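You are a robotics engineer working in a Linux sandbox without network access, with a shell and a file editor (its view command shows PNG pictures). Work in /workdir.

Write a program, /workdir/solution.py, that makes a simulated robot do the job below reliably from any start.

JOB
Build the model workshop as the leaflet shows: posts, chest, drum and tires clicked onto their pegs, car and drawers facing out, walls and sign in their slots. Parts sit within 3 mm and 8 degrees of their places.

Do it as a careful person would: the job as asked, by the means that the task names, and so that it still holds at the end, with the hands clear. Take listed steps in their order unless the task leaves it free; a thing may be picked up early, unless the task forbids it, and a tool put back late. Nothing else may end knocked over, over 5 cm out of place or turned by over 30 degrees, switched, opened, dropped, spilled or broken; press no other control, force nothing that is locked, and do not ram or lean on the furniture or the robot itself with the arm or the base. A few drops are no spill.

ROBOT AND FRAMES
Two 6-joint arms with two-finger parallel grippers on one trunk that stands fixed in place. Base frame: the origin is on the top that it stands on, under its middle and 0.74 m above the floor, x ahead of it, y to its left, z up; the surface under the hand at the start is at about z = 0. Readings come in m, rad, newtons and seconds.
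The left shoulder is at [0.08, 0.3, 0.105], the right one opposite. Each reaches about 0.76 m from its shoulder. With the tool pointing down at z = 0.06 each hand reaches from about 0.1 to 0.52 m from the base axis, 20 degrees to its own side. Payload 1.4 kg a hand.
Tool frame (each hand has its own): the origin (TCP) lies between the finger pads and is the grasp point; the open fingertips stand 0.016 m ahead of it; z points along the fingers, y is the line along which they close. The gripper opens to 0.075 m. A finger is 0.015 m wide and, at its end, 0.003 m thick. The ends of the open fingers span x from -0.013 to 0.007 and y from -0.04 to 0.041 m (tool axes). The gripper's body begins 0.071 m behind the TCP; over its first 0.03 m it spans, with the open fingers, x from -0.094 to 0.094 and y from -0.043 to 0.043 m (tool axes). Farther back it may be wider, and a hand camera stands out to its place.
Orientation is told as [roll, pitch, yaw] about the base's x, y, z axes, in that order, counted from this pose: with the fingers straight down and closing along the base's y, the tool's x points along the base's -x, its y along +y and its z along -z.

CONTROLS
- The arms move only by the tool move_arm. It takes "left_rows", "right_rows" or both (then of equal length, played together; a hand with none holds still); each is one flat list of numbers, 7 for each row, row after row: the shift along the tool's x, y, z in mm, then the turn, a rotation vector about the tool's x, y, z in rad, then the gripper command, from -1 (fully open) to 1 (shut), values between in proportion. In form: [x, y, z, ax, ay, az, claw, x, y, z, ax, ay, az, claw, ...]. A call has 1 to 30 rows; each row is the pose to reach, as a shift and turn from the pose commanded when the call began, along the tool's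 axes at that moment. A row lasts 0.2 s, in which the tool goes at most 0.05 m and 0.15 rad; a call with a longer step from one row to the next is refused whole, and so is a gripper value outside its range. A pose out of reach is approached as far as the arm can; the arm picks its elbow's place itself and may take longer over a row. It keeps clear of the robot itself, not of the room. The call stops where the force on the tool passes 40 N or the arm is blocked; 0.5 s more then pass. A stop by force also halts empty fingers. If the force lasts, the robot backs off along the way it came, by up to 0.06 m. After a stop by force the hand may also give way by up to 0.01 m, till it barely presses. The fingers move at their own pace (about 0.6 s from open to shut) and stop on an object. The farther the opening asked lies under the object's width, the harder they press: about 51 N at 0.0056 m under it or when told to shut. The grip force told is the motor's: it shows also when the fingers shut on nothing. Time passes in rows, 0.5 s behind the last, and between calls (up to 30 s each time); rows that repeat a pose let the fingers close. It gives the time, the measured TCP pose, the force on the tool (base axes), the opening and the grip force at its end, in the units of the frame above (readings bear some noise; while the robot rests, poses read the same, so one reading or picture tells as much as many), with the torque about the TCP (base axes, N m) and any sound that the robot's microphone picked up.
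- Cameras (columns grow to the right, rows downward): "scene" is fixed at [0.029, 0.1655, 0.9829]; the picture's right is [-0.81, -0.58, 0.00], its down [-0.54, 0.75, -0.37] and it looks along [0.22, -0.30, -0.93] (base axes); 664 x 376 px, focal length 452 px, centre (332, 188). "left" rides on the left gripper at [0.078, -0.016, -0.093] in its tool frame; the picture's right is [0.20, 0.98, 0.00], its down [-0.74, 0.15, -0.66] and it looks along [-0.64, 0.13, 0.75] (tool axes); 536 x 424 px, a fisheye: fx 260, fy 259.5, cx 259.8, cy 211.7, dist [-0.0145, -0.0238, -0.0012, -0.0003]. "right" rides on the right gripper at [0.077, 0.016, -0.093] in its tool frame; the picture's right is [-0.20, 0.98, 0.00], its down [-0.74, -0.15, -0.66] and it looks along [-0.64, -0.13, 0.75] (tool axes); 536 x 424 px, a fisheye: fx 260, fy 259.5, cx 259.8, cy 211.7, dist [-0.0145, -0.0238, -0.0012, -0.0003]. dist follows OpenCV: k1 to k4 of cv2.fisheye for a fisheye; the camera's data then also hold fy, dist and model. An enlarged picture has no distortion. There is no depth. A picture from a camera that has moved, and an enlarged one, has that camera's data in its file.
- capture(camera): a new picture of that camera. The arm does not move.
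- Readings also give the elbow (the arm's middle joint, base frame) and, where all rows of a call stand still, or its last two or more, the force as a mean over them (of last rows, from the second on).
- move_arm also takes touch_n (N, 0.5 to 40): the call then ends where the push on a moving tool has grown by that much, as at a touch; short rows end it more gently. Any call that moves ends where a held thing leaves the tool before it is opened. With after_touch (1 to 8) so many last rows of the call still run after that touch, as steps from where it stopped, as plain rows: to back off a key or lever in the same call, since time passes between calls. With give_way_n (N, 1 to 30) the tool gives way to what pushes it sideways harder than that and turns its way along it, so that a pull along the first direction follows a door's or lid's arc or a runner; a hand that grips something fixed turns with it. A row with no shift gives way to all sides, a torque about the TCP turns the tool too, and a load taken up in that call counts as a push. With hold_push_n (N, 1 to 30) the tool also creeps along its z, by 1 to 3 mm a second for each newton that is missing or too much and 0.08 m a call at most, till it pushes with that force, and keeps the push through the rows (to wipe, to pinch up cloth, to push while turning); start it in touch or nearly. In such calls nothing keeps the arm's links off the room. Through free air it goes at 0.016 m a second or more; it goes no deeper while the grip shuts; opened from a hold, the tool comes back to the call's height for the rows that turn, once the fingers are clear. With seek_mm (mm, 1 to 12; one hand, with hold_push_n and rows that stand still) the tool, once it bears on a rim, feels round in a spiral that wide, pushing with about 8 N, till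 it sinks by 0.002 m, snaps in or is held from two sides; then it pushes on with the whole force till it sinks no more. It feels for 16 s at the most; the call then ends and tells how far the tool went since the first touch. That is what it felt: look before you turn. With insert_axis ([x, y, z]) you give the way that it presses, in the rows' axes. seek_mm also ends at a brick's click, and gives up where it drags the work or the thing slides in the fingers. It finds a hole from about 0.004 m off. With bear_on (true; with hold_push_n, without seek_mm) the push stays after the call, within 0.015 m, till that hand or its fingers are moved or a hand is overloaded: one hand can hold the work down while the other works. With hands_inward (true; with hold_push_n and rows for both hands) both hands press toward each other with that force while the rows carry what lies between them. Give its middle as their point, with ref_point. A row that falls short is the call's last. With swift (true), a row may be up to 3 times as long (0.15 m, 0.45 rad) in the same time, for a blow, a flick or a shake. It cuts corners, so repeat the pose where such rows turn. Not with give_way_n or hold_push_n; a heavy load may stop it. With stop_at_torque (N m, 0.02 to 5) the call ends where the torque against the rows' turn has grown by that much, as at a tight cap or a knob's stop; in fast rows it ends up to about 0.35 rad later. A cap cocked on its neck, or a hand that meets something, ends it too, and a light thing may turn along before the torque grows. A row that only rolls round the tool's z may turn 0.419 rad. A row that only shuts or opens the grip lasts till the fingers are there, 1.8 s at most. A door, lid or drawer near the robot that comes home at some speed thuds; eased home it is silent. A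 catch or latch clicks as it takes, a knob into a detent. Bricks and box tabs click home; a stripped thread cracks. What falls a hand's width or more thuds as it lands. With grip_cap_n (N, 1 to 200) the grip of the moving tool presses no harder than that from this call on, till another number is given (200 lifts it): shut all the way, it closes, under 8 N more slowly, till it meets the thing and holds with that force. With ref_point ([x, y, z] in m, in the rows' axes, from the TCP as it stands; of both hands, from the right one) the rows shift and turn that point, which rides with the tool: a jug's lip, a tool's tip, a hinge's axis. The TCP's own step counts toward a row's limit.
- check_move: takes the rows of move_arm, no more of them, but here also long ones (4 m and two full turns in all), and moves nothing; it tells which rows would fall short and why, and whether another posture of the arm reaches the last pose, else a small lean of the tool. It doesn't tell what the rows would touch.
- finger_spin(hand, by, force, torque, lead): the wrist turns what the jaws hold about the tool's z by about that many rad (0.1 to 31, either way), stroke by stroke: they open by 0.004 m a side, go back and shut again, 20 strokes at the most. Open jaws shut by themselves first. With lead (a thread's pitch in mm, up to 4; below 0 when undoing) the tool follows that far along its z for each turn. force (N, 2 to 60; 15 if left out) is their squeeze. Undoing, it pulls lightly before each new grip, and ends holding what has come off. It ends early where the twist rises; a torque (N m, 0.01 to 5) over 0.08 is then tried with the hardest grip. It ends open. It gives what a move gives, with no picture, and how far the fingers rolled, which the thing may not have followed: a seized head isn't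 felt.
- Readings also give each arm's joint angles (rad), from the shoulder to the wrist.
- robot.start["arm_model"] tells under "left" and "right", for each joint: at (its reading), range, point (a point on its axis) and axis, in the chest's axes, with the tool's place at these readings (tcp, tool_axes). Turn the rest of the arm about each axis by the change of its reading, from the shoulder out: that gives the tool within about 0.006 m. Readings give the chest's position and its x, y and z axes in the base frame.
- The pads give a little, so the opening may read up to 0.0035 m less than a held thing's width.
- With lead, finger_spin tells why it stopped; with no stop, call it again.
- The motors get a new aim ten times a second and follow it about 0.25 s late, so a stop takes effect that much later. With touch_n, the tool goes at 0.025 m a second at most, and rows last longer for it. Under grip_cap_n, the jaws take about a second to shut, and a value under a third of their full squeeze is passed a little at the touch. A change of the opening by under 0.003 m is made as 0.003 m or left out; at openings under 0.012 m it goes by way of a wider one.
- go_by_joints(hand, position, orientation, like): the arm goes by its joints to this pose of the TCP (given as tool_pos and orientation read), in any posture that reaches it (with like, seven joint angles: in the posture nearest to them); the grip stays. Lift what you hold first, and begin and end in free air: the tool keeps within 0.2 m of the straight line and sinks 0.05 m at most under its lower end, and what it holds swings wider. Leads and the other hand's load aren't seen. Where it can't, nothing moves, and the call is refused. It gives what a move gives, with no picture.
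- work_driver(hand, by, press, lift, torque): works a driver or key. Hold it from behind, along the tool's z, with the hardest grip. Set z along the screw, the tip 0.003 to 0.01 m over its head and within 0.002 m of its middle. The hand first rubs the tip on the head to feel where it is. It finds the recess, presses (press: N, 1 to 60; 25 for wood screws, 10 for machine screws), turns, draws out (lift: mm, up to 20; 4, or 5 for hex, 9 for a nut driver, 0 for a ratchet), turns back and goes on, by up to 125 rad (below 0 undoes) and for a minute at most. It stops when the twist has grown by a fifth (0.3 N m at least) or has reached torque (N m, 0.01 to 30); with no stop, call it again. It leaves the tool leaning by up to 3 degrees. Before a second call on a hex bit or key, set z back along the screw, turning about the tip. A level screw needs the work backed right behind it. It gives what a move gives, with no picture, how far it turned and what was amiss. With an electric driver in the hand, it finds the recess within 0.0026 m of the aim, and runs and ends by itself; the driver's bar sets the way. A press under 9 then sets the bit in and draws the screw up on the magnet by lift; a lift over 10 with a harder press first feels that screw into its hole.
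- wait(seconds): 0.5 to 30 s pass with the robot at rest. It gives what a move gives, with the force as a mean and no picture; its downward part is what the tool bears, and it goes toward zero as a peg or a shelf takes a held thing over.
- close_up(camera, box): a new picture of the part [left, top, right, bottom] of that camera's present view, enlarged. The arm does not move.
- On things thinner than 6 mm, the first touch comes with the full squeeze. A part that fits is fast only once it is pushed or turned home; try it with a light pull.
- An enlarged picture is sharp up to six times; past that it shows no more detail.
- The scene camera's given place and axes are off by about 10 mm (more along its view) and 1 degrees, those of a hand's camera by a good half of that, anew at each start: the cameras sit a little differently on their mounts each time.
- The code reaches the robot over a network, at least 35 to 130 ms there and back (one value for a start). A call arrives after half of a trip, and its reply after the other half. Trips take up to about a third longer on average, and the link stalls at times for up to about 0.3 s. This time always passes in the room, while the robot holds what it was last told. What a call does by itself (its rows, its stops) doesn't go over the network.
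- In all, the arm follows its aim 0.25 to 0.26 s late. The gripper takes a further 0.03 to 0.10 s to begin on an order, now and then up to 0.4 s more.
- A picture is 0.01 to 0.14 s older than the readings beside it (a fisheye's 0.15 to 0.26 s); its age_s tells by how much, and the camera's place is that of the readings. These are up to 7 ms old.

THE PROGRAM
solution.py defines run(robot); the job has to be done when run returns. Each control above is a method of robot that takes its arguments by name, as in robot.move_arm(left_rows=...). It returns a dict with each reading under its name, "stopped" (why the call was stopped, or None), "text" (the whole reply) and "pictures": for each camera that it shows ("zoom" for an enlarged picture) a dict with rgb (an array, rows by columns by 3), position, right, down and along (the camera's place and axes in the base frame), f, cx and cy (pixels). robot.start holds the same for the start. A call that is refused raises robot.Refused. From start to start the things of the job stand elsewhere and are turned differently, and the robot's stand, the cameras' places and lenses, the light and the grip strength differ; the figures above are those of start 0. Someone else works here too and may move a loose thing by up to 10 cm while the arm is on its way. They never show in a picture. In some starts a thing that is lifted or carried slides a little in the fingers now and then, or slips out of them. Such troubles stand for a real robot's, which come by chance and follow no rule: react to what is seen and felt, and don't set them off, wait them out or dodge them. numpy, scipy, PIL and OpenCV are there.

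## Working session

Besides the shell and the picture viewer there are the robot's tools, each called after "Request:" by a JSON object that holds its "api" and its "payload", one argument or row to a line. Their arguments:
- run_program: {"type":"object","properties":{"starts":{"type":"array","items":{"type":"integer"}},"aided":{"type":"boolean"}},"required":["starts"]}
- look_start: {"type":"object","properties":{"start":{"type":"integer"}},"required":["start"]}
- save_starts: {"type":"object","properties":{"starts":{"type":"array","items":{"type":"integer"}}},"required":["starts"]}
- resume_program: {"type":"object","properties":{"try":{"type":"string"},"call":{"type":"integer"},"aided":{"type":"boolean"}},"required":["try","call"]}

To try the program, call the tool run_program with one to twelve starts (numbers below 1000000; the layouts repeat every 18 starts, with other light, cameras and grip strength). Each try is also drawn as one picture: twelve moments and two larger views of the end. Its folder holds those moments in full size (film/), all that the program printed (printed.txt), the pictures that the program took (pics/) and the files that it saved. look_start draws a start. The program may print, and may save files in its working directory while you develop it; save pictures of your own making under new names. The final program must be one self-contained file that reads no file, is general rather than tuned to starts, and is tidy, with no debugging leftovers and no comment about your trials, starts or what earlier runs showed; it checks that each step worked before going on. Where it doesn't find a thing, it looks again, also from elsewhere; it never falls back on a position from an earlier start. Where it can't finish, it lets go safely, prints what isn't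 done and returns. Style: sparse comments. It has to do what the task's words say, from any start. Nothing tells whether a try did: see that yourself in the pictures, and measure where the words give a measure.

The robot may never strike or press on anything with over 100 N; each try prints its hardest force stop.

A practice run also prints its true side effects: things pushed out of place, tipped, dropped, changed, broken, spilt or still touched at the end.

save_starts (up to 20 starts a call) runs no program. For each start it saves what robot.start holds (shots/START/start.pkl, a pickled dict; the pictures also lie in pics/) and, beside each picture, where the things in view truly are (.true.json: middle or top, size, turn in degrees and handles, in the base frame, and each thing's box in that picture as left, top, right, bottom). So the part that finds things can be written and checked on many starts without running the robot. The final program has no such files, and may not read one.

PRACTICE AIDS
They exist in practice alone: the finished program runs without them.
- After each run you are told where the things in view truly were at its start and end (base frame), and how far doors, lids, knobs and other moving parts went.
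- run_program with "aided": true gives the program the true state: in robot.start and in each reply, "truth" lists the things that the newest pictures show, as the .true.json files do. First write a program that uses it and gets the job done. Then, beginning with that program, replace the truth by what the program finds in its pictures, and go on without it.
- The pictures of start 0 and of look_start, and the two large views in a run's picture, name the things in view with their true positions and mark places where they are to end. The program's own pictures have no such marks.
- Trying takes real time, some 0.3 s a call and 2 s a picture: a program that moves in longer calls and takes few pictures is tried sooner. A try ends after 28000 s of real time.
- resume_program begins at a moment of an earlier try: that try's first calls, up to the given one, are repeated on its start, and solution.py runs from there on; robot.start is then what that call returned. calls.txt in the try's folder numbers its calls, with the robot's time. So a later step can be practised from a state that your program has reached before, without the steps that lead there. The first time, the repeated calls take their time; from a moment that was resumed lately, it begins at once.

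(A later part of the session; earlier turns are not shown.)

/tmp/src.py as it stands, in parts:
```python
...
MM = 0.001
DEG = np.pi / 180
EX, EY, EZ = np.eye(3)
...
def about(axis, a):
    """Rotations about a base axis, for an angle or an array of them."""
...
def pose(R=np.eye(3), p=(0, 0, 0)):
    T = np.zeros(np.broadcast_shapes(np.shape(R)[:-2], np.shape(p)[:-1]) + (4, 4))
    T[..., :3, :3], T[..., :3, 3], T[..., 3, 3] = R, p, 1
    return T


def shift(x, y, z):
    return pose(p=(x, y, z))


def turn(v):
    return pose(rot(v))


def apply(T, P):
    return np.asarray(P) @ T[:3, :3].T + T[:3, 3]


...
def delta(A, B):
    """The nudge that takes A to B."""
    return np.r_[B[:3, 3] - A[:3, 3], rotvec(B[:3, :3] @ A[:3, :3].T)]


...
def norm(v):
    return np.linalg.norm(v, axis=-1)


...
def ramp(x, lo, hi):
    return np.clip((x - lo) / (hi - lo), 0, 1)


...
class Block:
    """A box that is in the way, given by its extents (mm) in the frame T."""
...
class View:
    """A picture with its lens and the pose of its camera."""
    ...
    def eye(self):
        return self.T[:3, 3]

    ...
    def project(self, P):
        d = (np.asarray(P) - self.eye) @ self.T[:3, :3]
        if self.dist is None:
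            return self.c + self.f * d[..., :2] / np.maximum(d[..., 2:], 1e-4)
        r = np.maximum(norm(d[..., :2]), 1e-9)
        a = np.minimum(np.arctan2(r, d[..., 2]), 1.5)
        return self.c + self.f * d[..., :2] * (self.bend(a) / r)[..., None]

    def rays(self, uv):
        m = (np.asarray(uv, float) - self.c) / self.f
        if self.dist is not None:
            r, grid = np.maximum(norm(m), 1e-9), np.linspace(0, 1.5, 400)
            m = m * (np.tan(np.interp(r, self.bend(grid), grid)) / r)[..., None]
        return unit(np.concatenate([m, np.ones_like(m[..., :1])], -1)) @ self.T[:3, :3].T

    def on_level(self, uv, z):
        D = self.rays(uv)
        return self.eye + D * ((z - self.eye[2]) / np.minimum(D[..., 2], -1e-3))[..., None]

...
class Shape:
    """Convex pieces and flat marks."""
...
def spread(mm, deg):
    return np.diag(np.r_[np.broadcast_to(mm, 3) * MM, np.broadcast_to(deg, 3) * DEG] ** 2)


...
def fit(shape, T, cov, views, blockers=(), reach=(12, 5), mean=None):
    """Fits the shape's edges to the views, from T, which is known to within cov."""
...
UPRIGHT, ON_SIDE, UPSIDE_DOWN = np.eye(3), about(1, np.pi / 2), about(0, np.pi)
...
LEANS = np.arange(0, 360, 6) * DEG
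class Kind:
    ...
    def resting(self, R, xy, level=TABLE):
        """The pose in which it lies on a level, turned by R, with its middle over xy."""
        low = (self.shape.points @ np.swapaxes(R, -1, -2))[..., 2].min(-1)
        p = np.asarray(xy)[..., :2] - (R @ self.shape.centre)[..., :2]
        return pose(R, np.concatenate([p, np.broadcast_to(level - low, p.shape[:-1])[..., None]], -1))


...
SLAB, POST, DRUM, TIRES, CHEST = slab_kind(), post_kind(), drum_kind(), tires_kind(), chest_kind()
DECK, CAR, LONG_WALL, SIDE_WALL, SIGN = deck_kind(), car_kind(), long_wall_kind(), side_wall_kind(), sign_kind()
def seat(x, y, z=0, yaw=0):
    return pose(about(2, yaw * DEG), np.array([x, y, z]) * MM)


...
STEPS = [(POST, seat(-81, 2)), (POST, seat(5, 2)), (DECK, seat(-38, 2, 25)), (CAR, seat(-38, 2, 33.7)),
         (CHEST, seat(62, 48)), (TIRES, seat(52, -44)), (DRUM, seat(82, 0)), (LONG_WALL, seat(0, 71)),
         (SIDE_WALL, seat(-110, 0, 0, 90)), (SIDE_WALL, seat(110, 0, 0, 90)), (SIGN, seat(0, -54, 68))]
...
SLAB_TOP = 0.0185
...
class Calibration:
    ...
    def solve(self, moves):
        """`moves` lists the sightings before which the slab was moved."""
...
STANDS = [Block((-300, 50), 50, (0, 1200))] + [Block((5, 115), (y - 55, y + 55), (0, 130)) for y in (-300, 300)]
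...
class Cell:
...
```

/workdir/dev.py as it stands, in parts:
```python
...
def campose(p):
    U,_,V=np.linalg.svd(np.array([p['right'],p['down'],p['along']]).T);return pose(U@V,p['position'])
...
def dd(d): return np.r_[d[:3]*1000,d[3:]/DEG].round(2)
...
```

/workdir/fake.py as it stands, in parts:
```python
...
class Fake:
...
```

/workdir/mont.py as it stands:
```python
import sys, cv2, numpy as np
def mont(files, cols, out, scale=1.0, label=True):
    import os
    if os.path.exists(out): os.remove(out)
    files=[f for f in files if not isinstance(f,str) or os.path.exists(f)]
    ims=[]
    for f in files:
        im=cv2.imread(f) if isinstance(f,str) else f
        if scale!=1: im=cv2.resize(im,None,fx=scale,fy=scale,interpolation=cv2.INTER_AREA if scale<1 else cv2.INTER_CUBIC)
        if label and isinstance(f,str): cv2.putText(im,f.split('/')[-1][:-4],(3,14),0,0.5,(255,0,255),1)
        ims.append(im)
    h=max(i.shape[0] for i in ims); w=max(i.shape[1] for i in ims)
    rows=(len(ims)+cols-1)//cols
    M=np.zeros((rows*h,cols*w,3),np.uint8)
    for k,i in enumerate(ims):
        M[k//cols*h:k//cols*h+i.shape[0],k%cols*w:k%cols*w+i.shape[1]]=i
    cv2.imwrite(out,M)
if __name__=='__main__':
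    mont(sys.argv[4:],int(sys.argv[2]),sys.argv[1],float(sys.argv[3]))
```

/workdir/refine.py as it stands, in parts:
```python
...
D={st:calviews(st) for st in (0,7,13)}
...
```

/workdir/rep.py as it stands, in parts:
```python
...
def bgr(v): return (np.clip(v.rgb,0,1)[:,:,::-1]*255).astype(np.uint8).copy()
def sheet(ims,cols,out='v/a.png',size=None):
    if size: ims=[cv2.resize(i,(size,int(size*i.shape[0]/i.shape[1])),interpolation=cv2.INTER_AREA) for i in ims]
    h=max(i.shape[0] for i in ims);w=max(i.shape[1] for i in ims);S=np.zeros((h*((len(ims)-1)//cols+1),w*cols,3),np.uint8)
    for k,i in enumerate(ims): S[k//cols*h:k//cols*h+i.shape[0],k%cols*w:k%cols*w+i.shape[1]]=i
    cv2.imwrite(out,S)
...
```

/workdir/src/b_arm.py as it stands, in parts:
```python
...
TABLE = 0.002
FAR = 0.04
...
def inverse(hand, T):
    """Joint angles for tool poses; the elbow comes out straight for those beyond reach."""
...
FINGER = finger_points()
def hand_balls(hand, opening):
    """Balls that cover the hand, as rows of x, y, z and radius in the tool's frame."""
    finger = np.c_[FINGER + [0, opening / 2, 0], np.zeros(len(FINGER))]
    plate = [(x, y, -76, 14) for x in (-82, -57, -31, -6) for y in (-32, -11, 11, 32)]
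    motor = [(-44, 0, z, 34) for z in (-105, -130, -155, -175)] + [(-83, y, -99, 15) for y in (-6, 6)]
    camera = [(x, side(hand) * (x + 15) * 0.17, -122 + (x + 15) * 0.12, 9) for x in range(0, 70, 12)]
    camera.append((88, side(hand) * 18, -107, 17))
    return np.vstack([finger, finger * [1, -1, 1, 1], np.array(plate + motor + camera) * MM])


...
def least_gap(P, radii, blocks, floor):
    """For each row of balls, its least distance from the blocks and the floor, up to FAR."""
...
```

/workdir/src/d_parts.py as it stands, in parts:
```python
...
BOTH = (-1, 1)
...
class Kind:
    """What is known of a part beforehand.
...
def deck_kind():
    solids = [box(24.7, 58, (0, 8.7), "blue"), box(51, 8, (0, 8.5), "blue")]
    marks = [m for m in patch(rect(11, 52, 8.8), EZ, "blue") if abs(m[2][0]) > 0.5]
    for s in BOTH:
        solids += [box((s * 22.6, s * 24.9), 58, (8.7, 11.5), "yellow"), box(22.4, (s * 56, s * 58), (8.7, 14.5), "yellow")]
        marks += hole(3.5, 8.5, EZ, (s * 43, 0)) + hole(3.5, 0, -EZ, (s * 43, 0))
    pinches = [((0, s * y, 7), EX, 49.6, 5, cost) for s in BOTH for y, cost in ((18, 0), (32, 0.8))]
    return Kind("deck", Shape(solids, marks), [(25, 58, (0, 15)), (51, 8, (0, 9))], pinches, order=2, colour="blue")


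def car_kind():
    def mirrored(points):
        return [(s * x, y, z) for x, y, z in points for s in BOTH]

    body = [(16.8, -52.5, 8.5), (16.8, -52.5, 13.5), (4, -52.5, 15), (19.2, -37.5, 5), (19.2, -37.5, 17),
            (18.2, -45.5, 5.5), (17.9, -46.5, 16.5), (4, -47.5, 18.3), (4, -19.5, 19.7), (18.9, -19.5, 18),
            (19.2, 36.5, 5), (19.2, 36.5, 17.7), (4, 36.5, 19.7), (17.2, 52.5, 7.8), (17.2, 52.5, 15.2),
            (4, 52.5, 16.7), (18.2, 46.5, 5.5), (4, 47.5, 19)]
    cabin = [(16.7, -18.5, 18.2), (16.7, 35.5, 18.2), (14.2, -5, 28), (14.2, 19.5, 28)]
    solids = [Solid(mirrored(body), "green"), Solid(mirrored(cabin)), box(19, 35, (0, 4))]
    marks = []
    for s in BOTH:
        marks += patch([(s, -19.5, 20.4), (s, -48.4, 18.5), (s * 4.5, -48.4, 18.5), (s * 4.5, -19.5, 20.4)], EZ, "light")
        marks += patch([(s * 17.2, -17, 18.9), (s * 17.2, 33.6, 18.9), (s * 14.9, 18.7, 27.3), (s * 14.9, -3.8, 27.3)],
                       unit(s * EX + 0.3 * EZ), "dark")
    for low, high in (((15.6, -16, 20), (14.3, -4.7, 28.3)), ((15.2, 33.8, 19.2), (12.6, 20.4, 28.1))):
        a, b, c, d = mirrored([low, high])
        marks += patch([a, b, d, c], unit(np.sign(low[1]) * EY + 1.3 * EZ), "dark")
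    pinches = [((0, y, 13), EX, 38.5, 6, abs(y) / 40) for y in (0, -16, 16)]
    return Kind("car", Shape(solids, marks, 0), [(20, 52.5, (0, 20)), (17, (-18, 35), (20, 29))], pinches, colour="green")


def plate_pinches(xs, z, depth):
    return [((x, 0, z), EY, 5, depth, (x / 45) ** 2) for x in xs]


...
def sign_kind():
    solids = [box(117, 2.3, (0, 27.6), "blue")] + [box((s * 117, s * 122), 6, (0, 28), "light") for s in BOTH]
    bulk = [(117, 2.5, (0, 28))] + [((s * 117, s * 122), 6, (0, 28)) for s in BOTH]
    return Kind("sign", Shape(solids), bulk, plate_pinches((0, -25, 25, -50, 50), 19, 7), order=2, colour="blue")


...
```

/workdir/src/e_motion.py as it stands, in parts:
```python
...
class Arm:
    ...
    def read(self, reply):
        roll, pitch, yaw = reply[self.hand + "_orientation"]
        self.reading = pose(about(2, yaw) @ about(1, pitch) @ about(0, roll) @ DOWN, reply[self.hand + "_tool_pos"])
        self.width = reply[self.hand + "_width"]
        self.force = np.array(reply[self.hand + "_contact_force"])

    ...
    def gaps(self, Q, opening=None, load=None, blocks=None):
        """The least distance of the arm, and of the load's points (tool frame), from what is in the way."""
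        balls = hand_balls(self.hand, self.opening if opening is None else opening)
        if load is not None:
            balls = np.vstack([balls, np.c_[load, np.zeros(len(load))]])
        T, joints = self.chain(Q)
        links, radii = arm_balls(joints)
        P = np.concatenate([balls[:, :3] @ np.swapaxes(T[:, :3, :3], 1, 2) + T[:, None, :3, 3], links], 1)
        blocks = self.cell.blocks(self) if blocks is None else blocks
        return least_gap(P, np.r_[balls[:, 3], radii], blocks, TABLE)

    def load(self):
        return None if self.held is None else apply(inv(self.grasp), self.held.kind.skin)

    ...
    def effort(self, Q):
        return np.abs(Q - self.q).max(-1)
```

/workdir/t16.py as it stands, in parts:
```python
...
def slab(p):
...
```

```bash
cd /workdir && cat > src/h_plan.py <<'E'


# ---------------------------------------------------------------- planning grasps

CLEAR = 4.5 * MM


class Thing:
    def __init__(self, kind, T=None):
        self.kind, self.T, self.seat = kind, T, None

    @property
    def middle(self):
        return apply(self.T, self.kind.shape.centre)

    @property
    def upright(self):
        return self.T[2, 2] > 0.9

    def blocks(self):
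        return [Block(*b.extents, self.T, self) for b in self.kind.blocks]


def rise_of(kind, T):
    """How far a part is lifted straight up from these poses."""
    return np.maximum(0.045 - T[..., 2, 3] - (T[..., 2, :3] @ kind.shape.points.T).min(-1), 0.026)


def grasp_costs(arm, kind, poses, blocks, steep=0.5):
    """For each pose of a part and each of its grasps, how awkward it is to come down on it."""
    tools = poses[:, None, None] @ kind.grasps
    tilt = np.arccos(np.clip(-tools[..., 2, 2], -1, 1))
    roll = np.abs(np.arcsin(np.clip(tools[..., 2, 1], -1, 1)))
    cost = kind.costs + steep * (tilt / 0.8) ** 2 + (roll / 0.2) ** 2
    cost[(tilt > 1.02) | (roll > 0.3)] = np.inf
    rises = rise_of(kind, poses)
    for width in set(kind.widths):
        at = np.argwhere(np.isfinite(cost) & (kind.widths == width)[:, None])
        T = np.repeat(tools[tuple(at.T)][None], 3, 0)
        T[..., 2, 3] += np.outer([0, 0.4, 1], rises[at[:, 0]])
        Q = arm.inverse(T)
        room, gap = arm.room(Q).min(0), np.full(len(at), FAR)
        for level in Q:
            ok = np.flatnonzero((room > 0.03) & (gap > 2 * MM))
            for k in range(0, len(ok), 500):
                i = ok[k:k + 500]
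                gap[i] = np.minimum(gap[i], arm.gaps(level[i], width + 2 * CLEAR, blocks=blocks))
        extra = 2 * ramp(room, 0.16, 0.03) ** 2 + 3 * ramp(gap, 9 * MM, 2 * MM) ** 2
        cost[tuple(at.T)] += np.where((room > 0.03) & (gap > 2 * MM), extra, np.inf)
    return cost


class Move:
    """One carry: the arm, the part's pose and the grasp at both ends, and whether it ends in the seat."""

    def __init__(self, arm, start, grasp, width, goal, release, final, cost):
        self.arm, self.start, self.grasp, self.width = arm, start, grasp, width
        self.goal, self.release, self.final, self.cost = goal, release, final, cost


def plan(arms, thing, seat, blocks, spots):
    """The first carry of the cheapest way to the seat, by way of regrasps at free spots; None if there is none."""
    kind, step = thing.kind, 2.0
    starts, goals = thing.T @ kind.turns, seat @ kind.turns
    takes = [grasp_costs(arm, kind, starts, blocks) for arm in arms]
    puts = [grasp_costs(arm, kind, goals, blocks, 3.0) for arm in arms]
    seats, leans = len(goals), [np.zeros(p.shape, int) for p in puts]
    direct = min((t.min(0) + p.min(0)).min() for t, p in zip(takes, puts))
    between_ = spots() if direct > step + 0.5 and min(t.min() for t in takes) < np.inf else []
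    if len(between_):
        holds = [grasp_costs(arm, kind, between_, blocks) for arm in arms]
        # A part may be let go a little aslant, to drop onto its base.
        slants = np.array([0, -1, 1, -2, 2, -3, 3])
        eased = [np.array([np.roll(h, -k, 2) + 0.25 * k * k for k in slants]) for h in holds]
        to_go = np.full(len(between_), np.inf)
        for _ in range(3):
            onward = [np.minimum(p.min(0), (e.min(0) + to_go[:, None, None]).min(0)) for p, e in zip(puts, eased)]
            to_go = step + np.min([(h + o).min((1, 2)) for h, o in zip(holds, onward)], 0)
        goals = np.concatenate([goals, between_])
        puts = [np.concatenate([p, e.min(0) + to_go[:, None, None]]) for p, e in zip(puts, eased)]
        leans = [np.concatenate([zero, slants[e.argmin(0)]]) for zero, e in zip(leans, eased)]
    totals = np.array([t.min(0) + p.min(0) for t, p in zip(takes, puts)])
    a, i, j = np.unravel_index(totals.argmin(), totals.shape)
    if totals[a, i, j] == np.inf:
        return None
    arm, grasp = arms[a], kind.grasps[i, j]
    s = (takes[a][:, i, j] + 0.05 * arm.effort(arm.inverse(starts @ grasp))).argmin()
    g = (puts[a][:, i, j] + 0.05 * np.abs(arm.inverse(goals @ grasp) - arm.inverse(starts[s] @ grasp)).max(1)).argmin()
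    release = kind.grasps[i, (j + leans[a][g, i, j]) % len(LEANS)]
    return Move(arm, starts[s], grasp, kind.widths[i], goals[g], release, g < seats, totals[a, i, j])


def free_spots(thing, blocks, level, count=14):
    """Resting poses at well-spread free places. level gives the height of flat table there, or nan."""
    kind = thing.kind
    if kind in (LONG_WALL, SIDE_WALL):
        return []
    P = np.array(list(itertools.product(np.arange(0.16, 0.48, 0.01), np.arange(-0.42, 0.25, 0.01), [0.012])))
    size = min(kind.shape.radius, 0.05)
    z = level(P, size)
    room = np.min([b.gap(P) for b in blocks], 0) - size
    ok = np.isfinite(z) & (room > 0.012)
    P, z, room = P[ok], z[ok], room[ok]
    merit, poses = np.minimum(room, 0.07), [np.zeros((0, 4, 4))]
    rests = kind.rests if thing.T[2, 2] < -0.5 else [R for R in kind.rests if R is UPRIGHT or R[2] @ thing.T[2, :3] > 0.9]
    for _ in range(min(count, len(P))):
        k = merit.argmax()
        merit = np.minimum(merit, norm(P - P[k]) * 0.5)
        poses += [kind.resting(about(2, np.arange(0, 360, 15) * DEG) @ R, P[k], z[k]) for R in rests]
    poses = np.concatenate(poses)
    skin = kind.skin @ np.swapaxes(poses[:, :3, :3], 1, 2) + poses[:, None, :3, 3]
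    return poses[least_gap(skin, np.zeros(len(kind.skin)), blocks, -1) > 0.012] if len(poses) else poses


def furniture(W):
    """The rack, the two leaflet stands and the other kit's mat, which stand together; W is the long wall's place."""
    slope = W @ shift(0.146, -0.403, 0) @ turn(EY * 28 * DEG)
    return [Block(71, (-158, 23), (0, 16), W), Block((0, 200), 213, (-100, 305), slope),
            Block((138, 400), (-170, 260), (0, 280), W), Block((-230, 140), (75, 400), (0, 42), W)]
E
python3 - <<'E'
p='/workdir/src/e_motion.py';s=open(p).read()
s=s.replace("""        return least_gap(P, np.r_[balls[:, 3], radii], blocks, TABLE)
""","""        tips = np.r_[balls[:, 2] > 0, np.zeros(len(radii))]
        return least_gap(P, np.r_[balls[:, 3], radii], blocks, TABLE - 8 * MM * tips)
""")
open(p,'w').write(s)
p='/workdir/src/b_arm.py';s=open(p).read()
s=s.replace("finger = np.c_[FINGER + [0, opening / 2, 0], np.zeros(len(FINGER))]","finger = np.c_[FINGER + [0, opening / 2, 0], np.zeros(len(FINGER))]")
open(p,'w').write(s)
E
cat > t18.py <<'E'
from fake import *
import json
NAMES={'post':POST,'deck':DECK,'coupe':CAR,'chest':CHEST,'stack':TIRES,'drum':DRUM,'long':LONG_WALL,'notched':SIDE_WALL,'sign':SIGN,'slab':SLAB}
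def world(st,rng):
    T={}
    for f in glob.glob(f'/workdir/shots/{st}/pics/*.true.json'):
        for x in json.load(open(f))['things']: T[x['name']+str(x['centre'])]=x
    things=[]
    for x in T.values():
        k=[v for n,v in NAMES.items() if n in x['name']]
        if not k: continue
        k=k[0];R=about(2,x['yaw']*DEG)
        if k is CAR: R=R@about(2,np.pi/2)
        if k is SLAB: P=pose(R,x['centre'][:2]+[SLAB_TOP])
        elif k in(LONG_WALL,SIDE_WALL): P=pose(R,x['centre'][:2]+[0.0165])
        elif k is SIGN: P=pose(R,x['centre'][:2]+[x['foot_top_z'][0]])
        elif x['tilt']>45: P=k.resting(about(2,rng.uniform(0,6.3))@k.rests[1],x['centre'])
        else: P=k.resting(R,x['centre'])
        things.append(Thing(k,P))
    return things
if __name__=='__main__':
  f=Fake();c=Cell(f)
  for st in map(int,sys.argv[1:]):
    things=world(st,np.random.default_rng(st));slab=[t for t in things if t.kind is SLAB][0]
    W=[t for t in things if t.kind is LONG_WALL][0].T.copy();W[2,3]=0;out=[];t0=time.time()
    for kind,S in STEPS:
        for n in range(5):
            best=None
            for t in [t for t in things if t.kind is kind and t.seat is None] if n==0 else [t]:
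                blocks=STANDS+furniture(W)+[b for o in things if o is not t for b in o.blocks()]
                m=plan(c.arms,t,slab.T@S,blocks,lambda:free_spots(t,blocks,lambda P,s:np.full(len(P),TABLE)))
                if m and(best is None or m.cost<best[0].cost): best=m,t
            if best is None: out.append(f'{kind.name}:FAIL');t.T=slab.T@S;t.seat=S;break
            m,t=best;t.T=m.goal
            if n==0: out.append(f'{kind.name[:4]}({m.cost:.1f})')
            out[-1]+=m.arm.hand[0]+(f"{np.arccos(-(m.goal@m.release)[2,2])/DEG:.0f}" if m.final else '')
            if m.final: t.seat=S;break
    print(st,' '.join(out),round(time.time()-t0),flush=True)
E
export OMP_NUM_THREADS=1 OPENBLAS_NUM_THREADS=1; (python3 t18.py 0 1 2 3 4 5 6 7 8 > /tmp/o1 & python3 t18.py 9 10 11 12 13 14 15 16 17 >/tmp/o2; wait); cat /tmp/o1 /tmp/o2
```

```text
0 post(5.9)rl0 post(7.2)lrr0 deck(0.2)r6 car:FAIL ches(5.8)rr0 tire(0.1)r0 drum(6.1)rlr0 long(1.5)l30 side(0.1)l6 side(2.5)l36 sign(3.4)l12 30
1 post(5.3)rr0 post(7.2)rrl0 deck(0.2)r6 car:FAIL ches(7.2)lrr18 tire(0.1)r0 drum(5.8)rlr0 long(0.1)l6 side(0.1)l6 side(7.2)l48 sign(2.3)l0 28
2 post(5.2)lr0 post(6.8)lr0 deck(0.2)r6 car:FAIL ches(4.2)rr0 tire(0.1)r0 drum(4.6)lr0 long(0.1)l6 side(0.4)l12 side(0.1)l6 sign(2.4)l0 20
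3 post(7.1)rrl0 post(7.4)rll0 deck(0.8)r18 car:FAIL ches(4.3)rr6 tire(0.1)r0 drum(3.8)rr0 long(1.9)l30 side(0.2)l6 side(2.2)l36 sign(3.5)l12 28
4 post(5.1)rl0 post(7.1)lrr0 deck(1.0)r18 car:FAIL ches(4.3)rr6 tire(0.1)r0 drum(6.1)rlr0 long(1.6)l30 side(0.1)l6 side(1.5)l30 sign(3.2)l12 26
5 post(5.3)rr0 post(7.2)rrr0 deck(0.1)r6 car:FAIL ches(4.2)rr0 tire(0.1)r0 drum(5.9)llr0 long(1.0)l24 side(0.9)l18 side(0.1)l6 sign(2.9)l6 25
6 post(6.2)ll0 post(7.4)ll0 deck(0.8)r18 car:FAIL chest:FAIL tire(0.1)r0 drum:FAIL long(0.2)l12 side(0.2)l12 side(0.1)l6 sign(2.4)l0 14
7 post(6.3)rr0 post(7.1)rrr0 deck(0.2)r6 car:FAIL ches(4.4)rl6 tire(0.1)r0 drum(3.8)ll0 long(0.1)l6 side wall:FAIL side wall:FAIL sign(3.5)l12 21
8 post(5.3)lr0 post(7.1)rrr0 deck(0.2)r0 car:FAIL ches(6.3)rr6 tire(0.1)r0 drum(4.3)rr0 long(0.1)l6 side(4.2)r48 side wall:FAIL sign(5.0)ll18 22
9 post(5.2)rr6 post(6.3)rr0 deck(0.2)r12 car:FAIL ches(0.0)r0 tires:FAIL drum(3.8)rr0 long(0.2)l12 side(0.1)l6 side(1.0)l24 sign(3.1)l6 15
10 post(5.1)ll0 post(7.1)lrr0 deck(0.2)r12 car:FAIL ches(4.2)rr0 tire(0.1)r0 drum:FAIL long(2.2)l36 side(0.2)l12 side(4.2)l48 sign(4.4)lr12 24
11 post(7.2)rrr0 post:FAIL deck(0.2)r6 car:FAIL ches(5.7)ll6 tire(0.1)r0 drum(5.4)rr0 long wall:FAIL side(0.5)l18 side(0.2)l12 sign(2.7)l0 20
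12 post(5.1)ll0 post(7.1)rll0 deck(0.9)r18 car:FAIL ches(5.8)rr12 tire(0.1)l0 drum(5.8)rrr0 long(0.7)l18 side(0.1)l6 side(1.2)l24 sign:FAIL 22
13 post(7.1)rrr0 post(5.7)rr0 deck(0.2)r6 car:FAIL ches(4.2)rr0 tire(0.1)r0 drum(4.4)ll12 long(1.2)l24 side(0.1)l6 side(2.5)l36 sign(0.3)r6 19
14 post(5.2)rr0 post(6.3)rr0 deck(0.2)r6 car:FAIL ches(4.2)ll0 tire(0.1)r0 drum(6.1)rrr0 long(1.1)l24 side(1.2)l24 side(0.1)l6 sign(3.2)l12 23
15 post(7.1)rrl0 post(7.5)rll0 deck(1.6)r30 car:FAIL ches(6.7)rll6 tire(0.2)r6 drum(5.8)lll0 long(0.4)l12 side(0.1)l6 side(0.5)l12 sign:FAIL 26
16 post(5.1)lr0 post(5.8)rl0 deck(0.1)r6 car:FAIL ches(4.3)rl6 tire(0.2)r6 drum(6.6)llr0 long(0.1)l6 side wall:FAIL side wall:FAIL sign(3.1)l6 21
17 post(6.3)ll0 post(6.3)rr0 deck(0.6)r12 car:FAIL ches(5.5)lr0 tire(0.1)r0 drum(3.8)rr0 long(0.2)l12 side(0.4)l12 side(0.1)l6 sign(2.5)l0 20
```

```bash
cd /workdir && python3 - <<'E'
p='/workdir/src/d_parts.py';s=open(p).read()
s=s.replace("""    return Kind("deck", Shape(solids, marks), [(25, 58, (0, 15)), (51, 8, (0, 9))], pinches, order=2, colour="blue")""","""    bulk = [(25, 58, (0, 11)), (51, 8, (0, 9))] + [(23, (s * 55, s * 58), (0, 15)) for s in BOTH]
    return Kind("deck", Shape(solids, marks), bulk, pinches, order=2, colour="blue")""")
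s=s.replace("plate_pinches((0, -25, 25, -50, 50), 19, 7)","plate_pinches((0, -25, 25, -50, 50), 22, 7)")
s=s.replace("pinches = [((0, y, 13), EX, 38.5, 6, abs(y) / 40)","pinches = [((0, y, 14), EX, 38.5, 5.5, abs(y) / 40)")
open(p,'w').write(s)
E
cat > t19.py <<'E'
from t18 import *
f=Fake();c=Cell(f)
for st,kk in ((11,LONG_WALL),(12,SIGN),(15,SIGN),(6,DRUM),(10,DRUM),(11,POST),(0,POST),(0,CAR),(1,SIDE_WALL)):
    things=world(st,np.random.default_rng(st));slab=[t for t in things if t.kind is SLAB][0]
    W=[t for t in things if t.kind is LONG_WALL][0].T.copy();W[2,3]=0
    for kind,S in STEPS:
        t=[t for t in things if t.kind is kind and t.seat is None][0]
        if kind is kk:
            blocks=STANDS+furniture(W)+[b for o in things if o is not t for b in o.blocks()]
            for nm,P in (('take',t.T@kind.turns),('seat',slab.T@S@kind.turns)):
                for arm in c.arms:
                    g=grasp_costs(arm,kind,P,blocks);g0=grasp_costs(arm,kind,P,[])
                    print(st,kind.name,nm,arm.hand,np.isfinite(g).sum(),np.isfinite(g0).sum(),round(g.min(),1),'pinches',np.flatnonzero(np.isfinite(g).any((0,2))),P[0,:3,3] if arm.hand=='left' else '')
        t.T=slab.T@S;t.seat=S
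# tipping envelope
for kind in (POST,DRUM,CHEST):
  for R,nm in((kind.rests[1],'lying'),(UPRIGHT,'up')):
    P=kind.resting(about(2,np.arange(0,360,15)*DEG)@R,np.array([0.35,-0.25]));g=grasp_costs(c.arms[1],kind,P,[]).min(0)
    for i in range(len(g)):
        if np.isfinite(g[i]).any(): print(kind.name,nm,i,' '.join(f'{j*6}:{g[i,j]:.1f}' for j in range(60) if np.isfinite(g[i,j]) and (g[i,j]>0.45 or j%3==0)))
E
python3 t19.py
```

```text
11 long wall take left 84 98 0.0 pinches [0 1 2 3 4 5 6 7 8 9] [0.322 0.258 0.017]
11 long wall take right 0 0 inf pinches [] 
11 long wall seat left 0 0 inf pinches [] [ 0.301 -0.108  0.018]
11 long wall seat right 92 92 0.0 pinches [0 1 2 3 4 5 6 7 8 9] 
12 sign take left 0 138 inf pinches [] [0.47  0.121 0.002]
12 sign take right 0 14 inf pinches [] 
12 sign seat left 72 72 0.0 pinches [0 1 2 3 4 5 6 7 8 9] [0.317 0.046 0.087]
12 sign seat right 54 54 0.1 pinches [0 1 2 3 4 5 6 7 8 9] 
15 sign take left 0 96 inf pinches [] [0.346 0.24  0.007]
15 sign take right 0 0 inf pinches [] 
15 sign seat left 106 106 0.0 pinches [0 1 2 3 4 5 6 7 8 9] [0.29  0.096 0.087]
15 sign seat right 50 50 0.1 pinches [0 1 2 3 4 5 6 7 8 9] Traceback (most recent call last):
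  File "/workdir/t19.py", line 7, in <module>
    t=[t for t in things if t.kind is kind and t.seat is None][0]
      ~~~~~~~~~~~~~~~~~~~~~~~~~~~~~~~~~~~~~~~~~~~~~~~~~~~~~~~~^^^
IndexError: list index out of range
```

```bash
cd /workdir && sed -i 's/for st,kk in ((11,LONG_WALL),(12,SIGN),(15,SIGN),(6,DRUM)/for st,kk in ((6,DRUM)/; s/        t=\[t for t in things if t.kind is kind and t.seat is None\]\[0\]/        t=([t for t in things if t.kind is kind and t.seat is None]+[Thing(kind)])[0]/' t19.py && python3 t19.py
```

```text
6 drum take left 8 8 1.6 pinches [0 1] [ 0.394 -0.258  0.01 ]
6 drum take right 104 104 0.0 pinches [0 1] 
6 drum seat left 344 476 0.0 pinches [0 1] [0.208 0.056 0.018]
6 drum seat right 290 412 0.0 pinches [0 1] 
10 drum take left 0 54 inf pinches [] [0.496 0.04  0.01 ]
10 drum take right 0 22 inf pinches [] 
10 drum seat left 74 118 0.3 pinches [0 1] [ 0.374 -0.137  0.018]
10 drum seat right 376 432 0.0 pinches [0 1] 
11 post take left 0 0 inf pinches [] [ 0.457 -0.287  0.012]
11 post take right 62 78 0.0 pinches [0 1 2 3] 
11 post seat left 596 688 0.0 pinches [0 1 2 3] [ 0.357 -0.017  0.018]
11 post seat right 730 758 0.0 pinches [0 1 2 3] 
11 post take left 0 0 inf pinches [] [ 0.246 -0.319  0.012]
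11 post take right 0 22 inf pinches [] 
11 post seat left 700 774 0.0 pinches [0 1 2 3] [ 0.275 -0.043  0.018]
11 post seat right 864 894 0.0 pinches [0 1 2 3] 
0 post take left 52 90 0.0 pinches [0 1 2 3] [ 0.192 -0.064  0.012]
0 post take right 46 46 0.2 pinches [0 1 2 3] 
0 post seat left 612 782 0.0 pinches [0 1 2 3] [0.364 0.044 0.018]
0 post seat right 574 606 0.0 pinches [0 1 2 3] 
0 post take left 0 0 inf pinches [] [ 0.371 -0.383  0.012]
0 post take right 150 166 0.0 pinches [0 1 2 3] 
0 post seat left 608 628 0.0 pinches [0 1 2 3] [ 0.357 -0.042  0.018]
0 post seat right 768 800 0.0 pinches [0 1 2 3] 
0 car take left 0 0 inf pinches [] [ 0.199 -0.368  0.002]
0 car take right 71 71 0.0 pinches [0 1 2 3 4 5] 
0 car seat left 27 27 0.9 pinches [0 2 4] [0.36  0.001 0.052]
0 car seat right 30 30 0.9 pinches [0 2 3 4] 
1 side wall take left 49 54 0.0 pinches [1 3 5 7 9] [0.335 0.251 0.017]
1 side wall take right 0 0 inf pinches [] 
1 side wall seat left 46 58 0.0 pinches [1 3 5 7 9] [0.301 0.059 0.018]
1 side wall seat right 40 40 0.1 pinches [0 2 4 6 8] 
1 side wall take left 49 53 0.0 pinches [1 3 5 7 9] [0.332 0.206 0.017]
1 side wall take right 0 0 inf pinches [] 
1 side wall seat left 1 53 3.7 pinches [3] [0.081 0.055 0.018]
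1 side wall seat right 0 48 inf pinches [] 
post lying 0 234:0.6
post lying 1 54:0.3 72:0.0 90:0.0 108:0.2
post lying 2 234:0.8 240:0.6 246:0.5 252:0.4 270:0.2
post lying 3 48:0.6 54:0.4 72:0.2 90:0.2 108:0.4 114:0.6
post up 0 132:0.5 144:0.3 162:0.1 180:0.0 198:0.1 216:0.3
post up 1 132:0.5 144:0.3 162:0.1 180:0.0 198:0.1 216:0.3
post up 2 126:3.3 132:0.7 138:0.6 144:0.5 162:0.3 180:0.2 198:0.3 216:0.5 222:1.4
post up 3 126:3.3 132:0.7 138:0.6 144:0.5 162:0.3 180:0.2 198:0.3 216:0.5 222:1.4
drum lying 0 222:1.6 228:0.5 234:0.4 252:0.1 270:0.0 288:0.1 306:1.8
drum lying 1 42:1.6 48:0.5 54:0.4 72:0.1 90:0.0 108:0.1 126:1.8
drum up 0 132:0.5 144:0.3 162:0.1 180:0.0 198:0.1 216:0.3
drum up 1 132:0.5 144:0.3 162:0.1 180:0.0 198:0.1 216:0.3
chest lying 2 222:1.9 228:0.7 234:0.6 240:0.5 252:0.3 270:0.2 288:0.3 300:0.5 306:2.0
chest lying 3 42:1.9 48:0.7 54:0.6 60:0.5 72:0.3 90:0.2 108:0.3 120:0.5 126:2.0
chest lying 4 0:0.4 18:0.5 24:0.6 30:0.7 36:2.2 312:2.1 318:0.9 324:0.8 330:0.7 336:0.6 342:0.5
chest lying 5 0:0.4 18:0.5 24:0.6 30:0.7 36:2.2 312:2.1 318:0.9 324:0.8 330:0.7 336:0.6 342:0.5
chest up 0 132:0.5 144:0.3 162:0.1 180:0.0 198:0.1 216:0.3 222:3.2
chest up 1 132:0.5 144:0.3 162:0.1 180:0.0 198:0.1 216:0.3 222:3.2
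chest up 2 132:0.7 138:0.6 144:0.5 162:0.3 180:0.2 198:0.3 216:0.5 222:3.3
chest up 3 132:0.7 138:0.6 144:0.5 162:0.3 180:0.2 198:0.3 216:0.5 222:3.3
```

```bash
cd /workdir && cat > t20.py <<'E'
from refine import *
def wire(im,v,b,col=(255,0,255)):
    C=np.array(list(itertools.product(*[(-h,h) for h in b.half])))
    for i,j in itertools.combinations(range(8),2):
        if (C[i]!=C[j]).sum()==1:
            P=apply(b.T,np.linspace(C[i],C[j],150));ok=(P-v.eye)@v.T[:3,2]>0.02
            for u in v.project(P[ok]):
                if abs(u).max()<3000: cv2.circle(im,(int(u[0]),int(u[1])),1,col,-1)
if __name__=='__main__':
  ims=[]
  for st,n in ((7,'side1'),(7,'long0'),(7,'side4'),(7,'long3'),(7,'slabright1'),(13,'sign2'),):
    v=D[st][0][n];W=upright(st,'long',z=0);im=bgr(v)
    for b in furniture(W)+STANDS: wire(im,v,b)
    ims.append(im)
  sheet(ims,3)
  s=pickle.load(open('shots/7/start.pkl','rb'))['pictures']['scene'];v=View(s,campose(s));im=bgr(v)
  for b in furniture(upright(7,'long',z=0))+STANDS: wire(im,v,b)
  cv2.imwrite('v/b.png',cv2.resize(im,None,fx=2,fy=2,interpolation=cv2.INTER_CUBIC))
E
python3 t20.py
```

```text
(no output)
```

View /workdir/v/a.png

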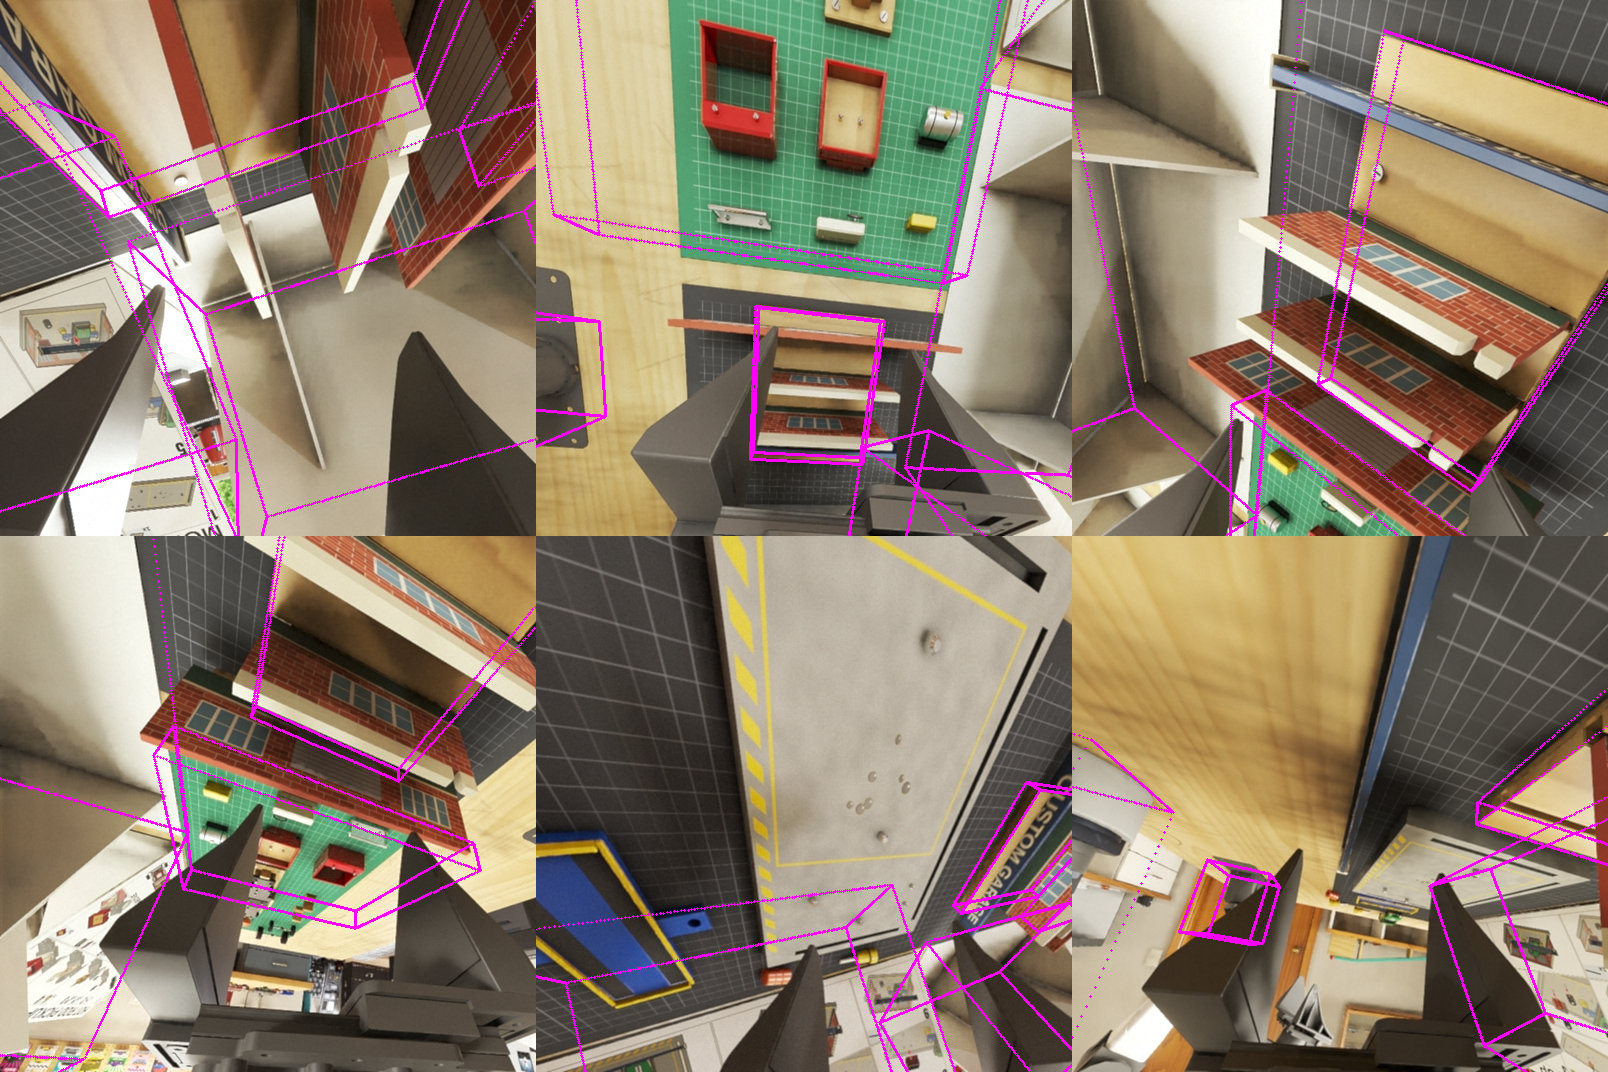

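View /workdir/v/b.png

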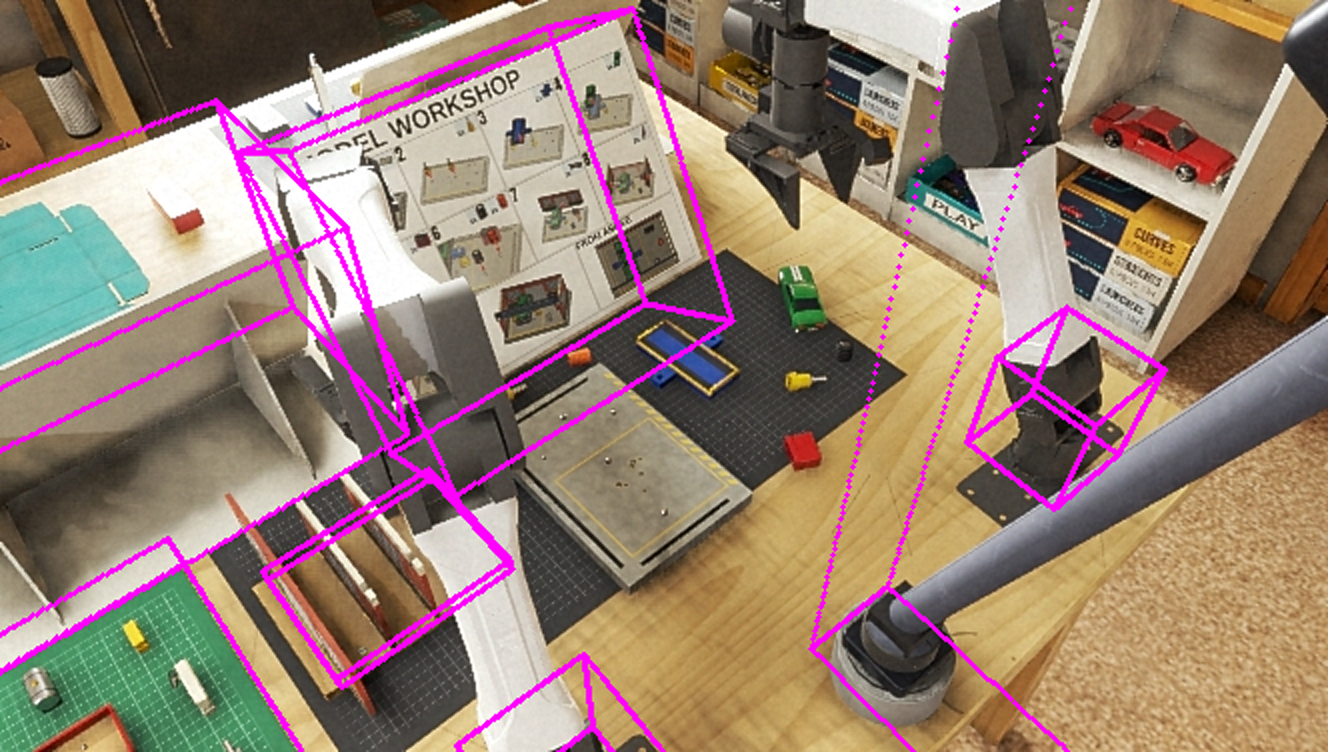

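```bash
cd /workdir && cat > t21.py <<'E'
from t20 import *
s=pickle.load(open('shots/7/start.pkl','rb'))['pictures']['scene'];v=View(s,campose(s));W=upright(7,'long',z=0)
f=fit(SLAB.shape,D[7][1],spread(15,1.5),[v],[],(20,10,4,2));print(f.share,dd(delta(D[7][1],f.T)))
v.T=shift(*(D[7][1]-f.T)[:3,3])@v.T
for nm,uv,z in (('board top',(0,365),.265),('board top',(265,243),.265),('rib foot',(312,475),.003),('rib top',(228,305),.17),('rib top',(228,305),.2),('junction',(0,545),.003),('plate',(190,560),.003),('leaf top R',(615,15),.265),('leaf top L',(300,150),.265),('leaf foot R',(712,255),0),('leaf foot',(515,370),0),('mat',(905,375),0.002),('mat',(735,252),.002),('mat',(320,725),.002),('mat',(210,555),.002)):
    print(nm,apply(inv(W),v.on_level(np.array(uv)/2,z)))
for uv,z in (((893,665),0.03),((835,660),0.03),((955,670),0.03),((960,487),0),((1040,545),0)): print(v.on_level(np.array(uv)/2,z))
a,b=D[7][0]['side1'],D[7][0]['side4']
def tri(*obs):
    A=np.zeros((3,3));g=np.zeros(3)
    for v,uv in obs: d=v.rays(np.array(uv,float));M=np.eye(3)-np.outer(d,d);A+=M;g+=M@v.eye
    return np.linalg.solve(A,g)
print('rib top',apply(inv(W),tri((a,(323,468)),(v,(114,152.5)))),'rib foot',apply(inv(W),tri((a,(250,222)),(v,(156,237.5)))))
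E
python3 t21.py; ls runs/007_start0/pics | head -40; python3 - <<'E'
from dev import *
ims=[]
for st in (1,5,9):
    s=pickle.load(open(f'shots/{st}/start.pkl','rb'))['pictures']['scene'];ims.append(s['rgb'][:,:,::-1].copy());print(s['position'],s['along'],s['f'])
ims.append(cv2.imread('runs/010_start13/'+sorted(__import__('os').listdir('runs/010_start13/film'))[5].join(['film/',''])))
mont(ims,2,'v/a.png')
E
```

```text
0.8046635518771305 [-9.8  15.6   0.63 -0.6   0.52 -0.38]
board top [0.19  0.09  0.265]
board top [ 0.192 -0.129  0.265]
rib foot [ 0.162 -0.083  0.003]
rib top [ 0.255 -0.091  0.17 ]
rib top [ 0.219 -0.085  0.2  ]
junction [0.283 0.185 0.003]
plate [0.147 0.053 0.003]
leaf top R [ 0.307 -0.612  0.265]
leaf top L [ 0.3   -0.217  0.265]
leaf foot R [ 0.149 -0.629  0.   ]
leaf foot [ 0.149 -0.326  0.   ]
mat [-0.145 -0.65   0.002]
mat [ 0.132 -0.653  0.002]
mat [-0.081  0.037  0.002]
mat [0.14  0.036 0.002]
[-0.004  0.005  0.03 ]
[0.03 0.04 0.03]
[-0.04  -0.032  0.03 ]
[ 0.092 -0.209  0.   ]
[-0.002 -0.214  0.   ]
rib top [ 0.209 -0.083  0.208] rib foot [ 0.16  -0.082  0.006]
000_left.json
000_left.png
000_right.json
000_right.png
000_scene.json
000_scene.png
003_scene.json
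003_scene.png
004_scene.json
004_scene.png
005_zoom.json
005_zoom.png
006_zoom.json
006_zoom.png
007_zoom.json
007_zoom.png
008_zoom.json
008_zoom.png
009_zoom.json
009_zoom.png
010_scene.json
010_scene.png
014_right.json
014_right.png
015_zoom.json
015_zoom.png
018_right.json
018_right.png
019_zoom.json
019_zoom.png
021_right.json
021_right.png
022_zoom.json
022_zoom.png
025_right.json
025_right.png
026_zoom.json
026_zoom.png
028_right.json
028_right.png
[-0.177 -0.677  1.107] [ 0.323  0.523 -0.789] 516.5
[0.016 0.103 0.966] [ 0.317 -0.209 -0.925] 455.3
[-0.146 -0.926  0.873] [ 0.337  0.727 -0.599] 516.5
```

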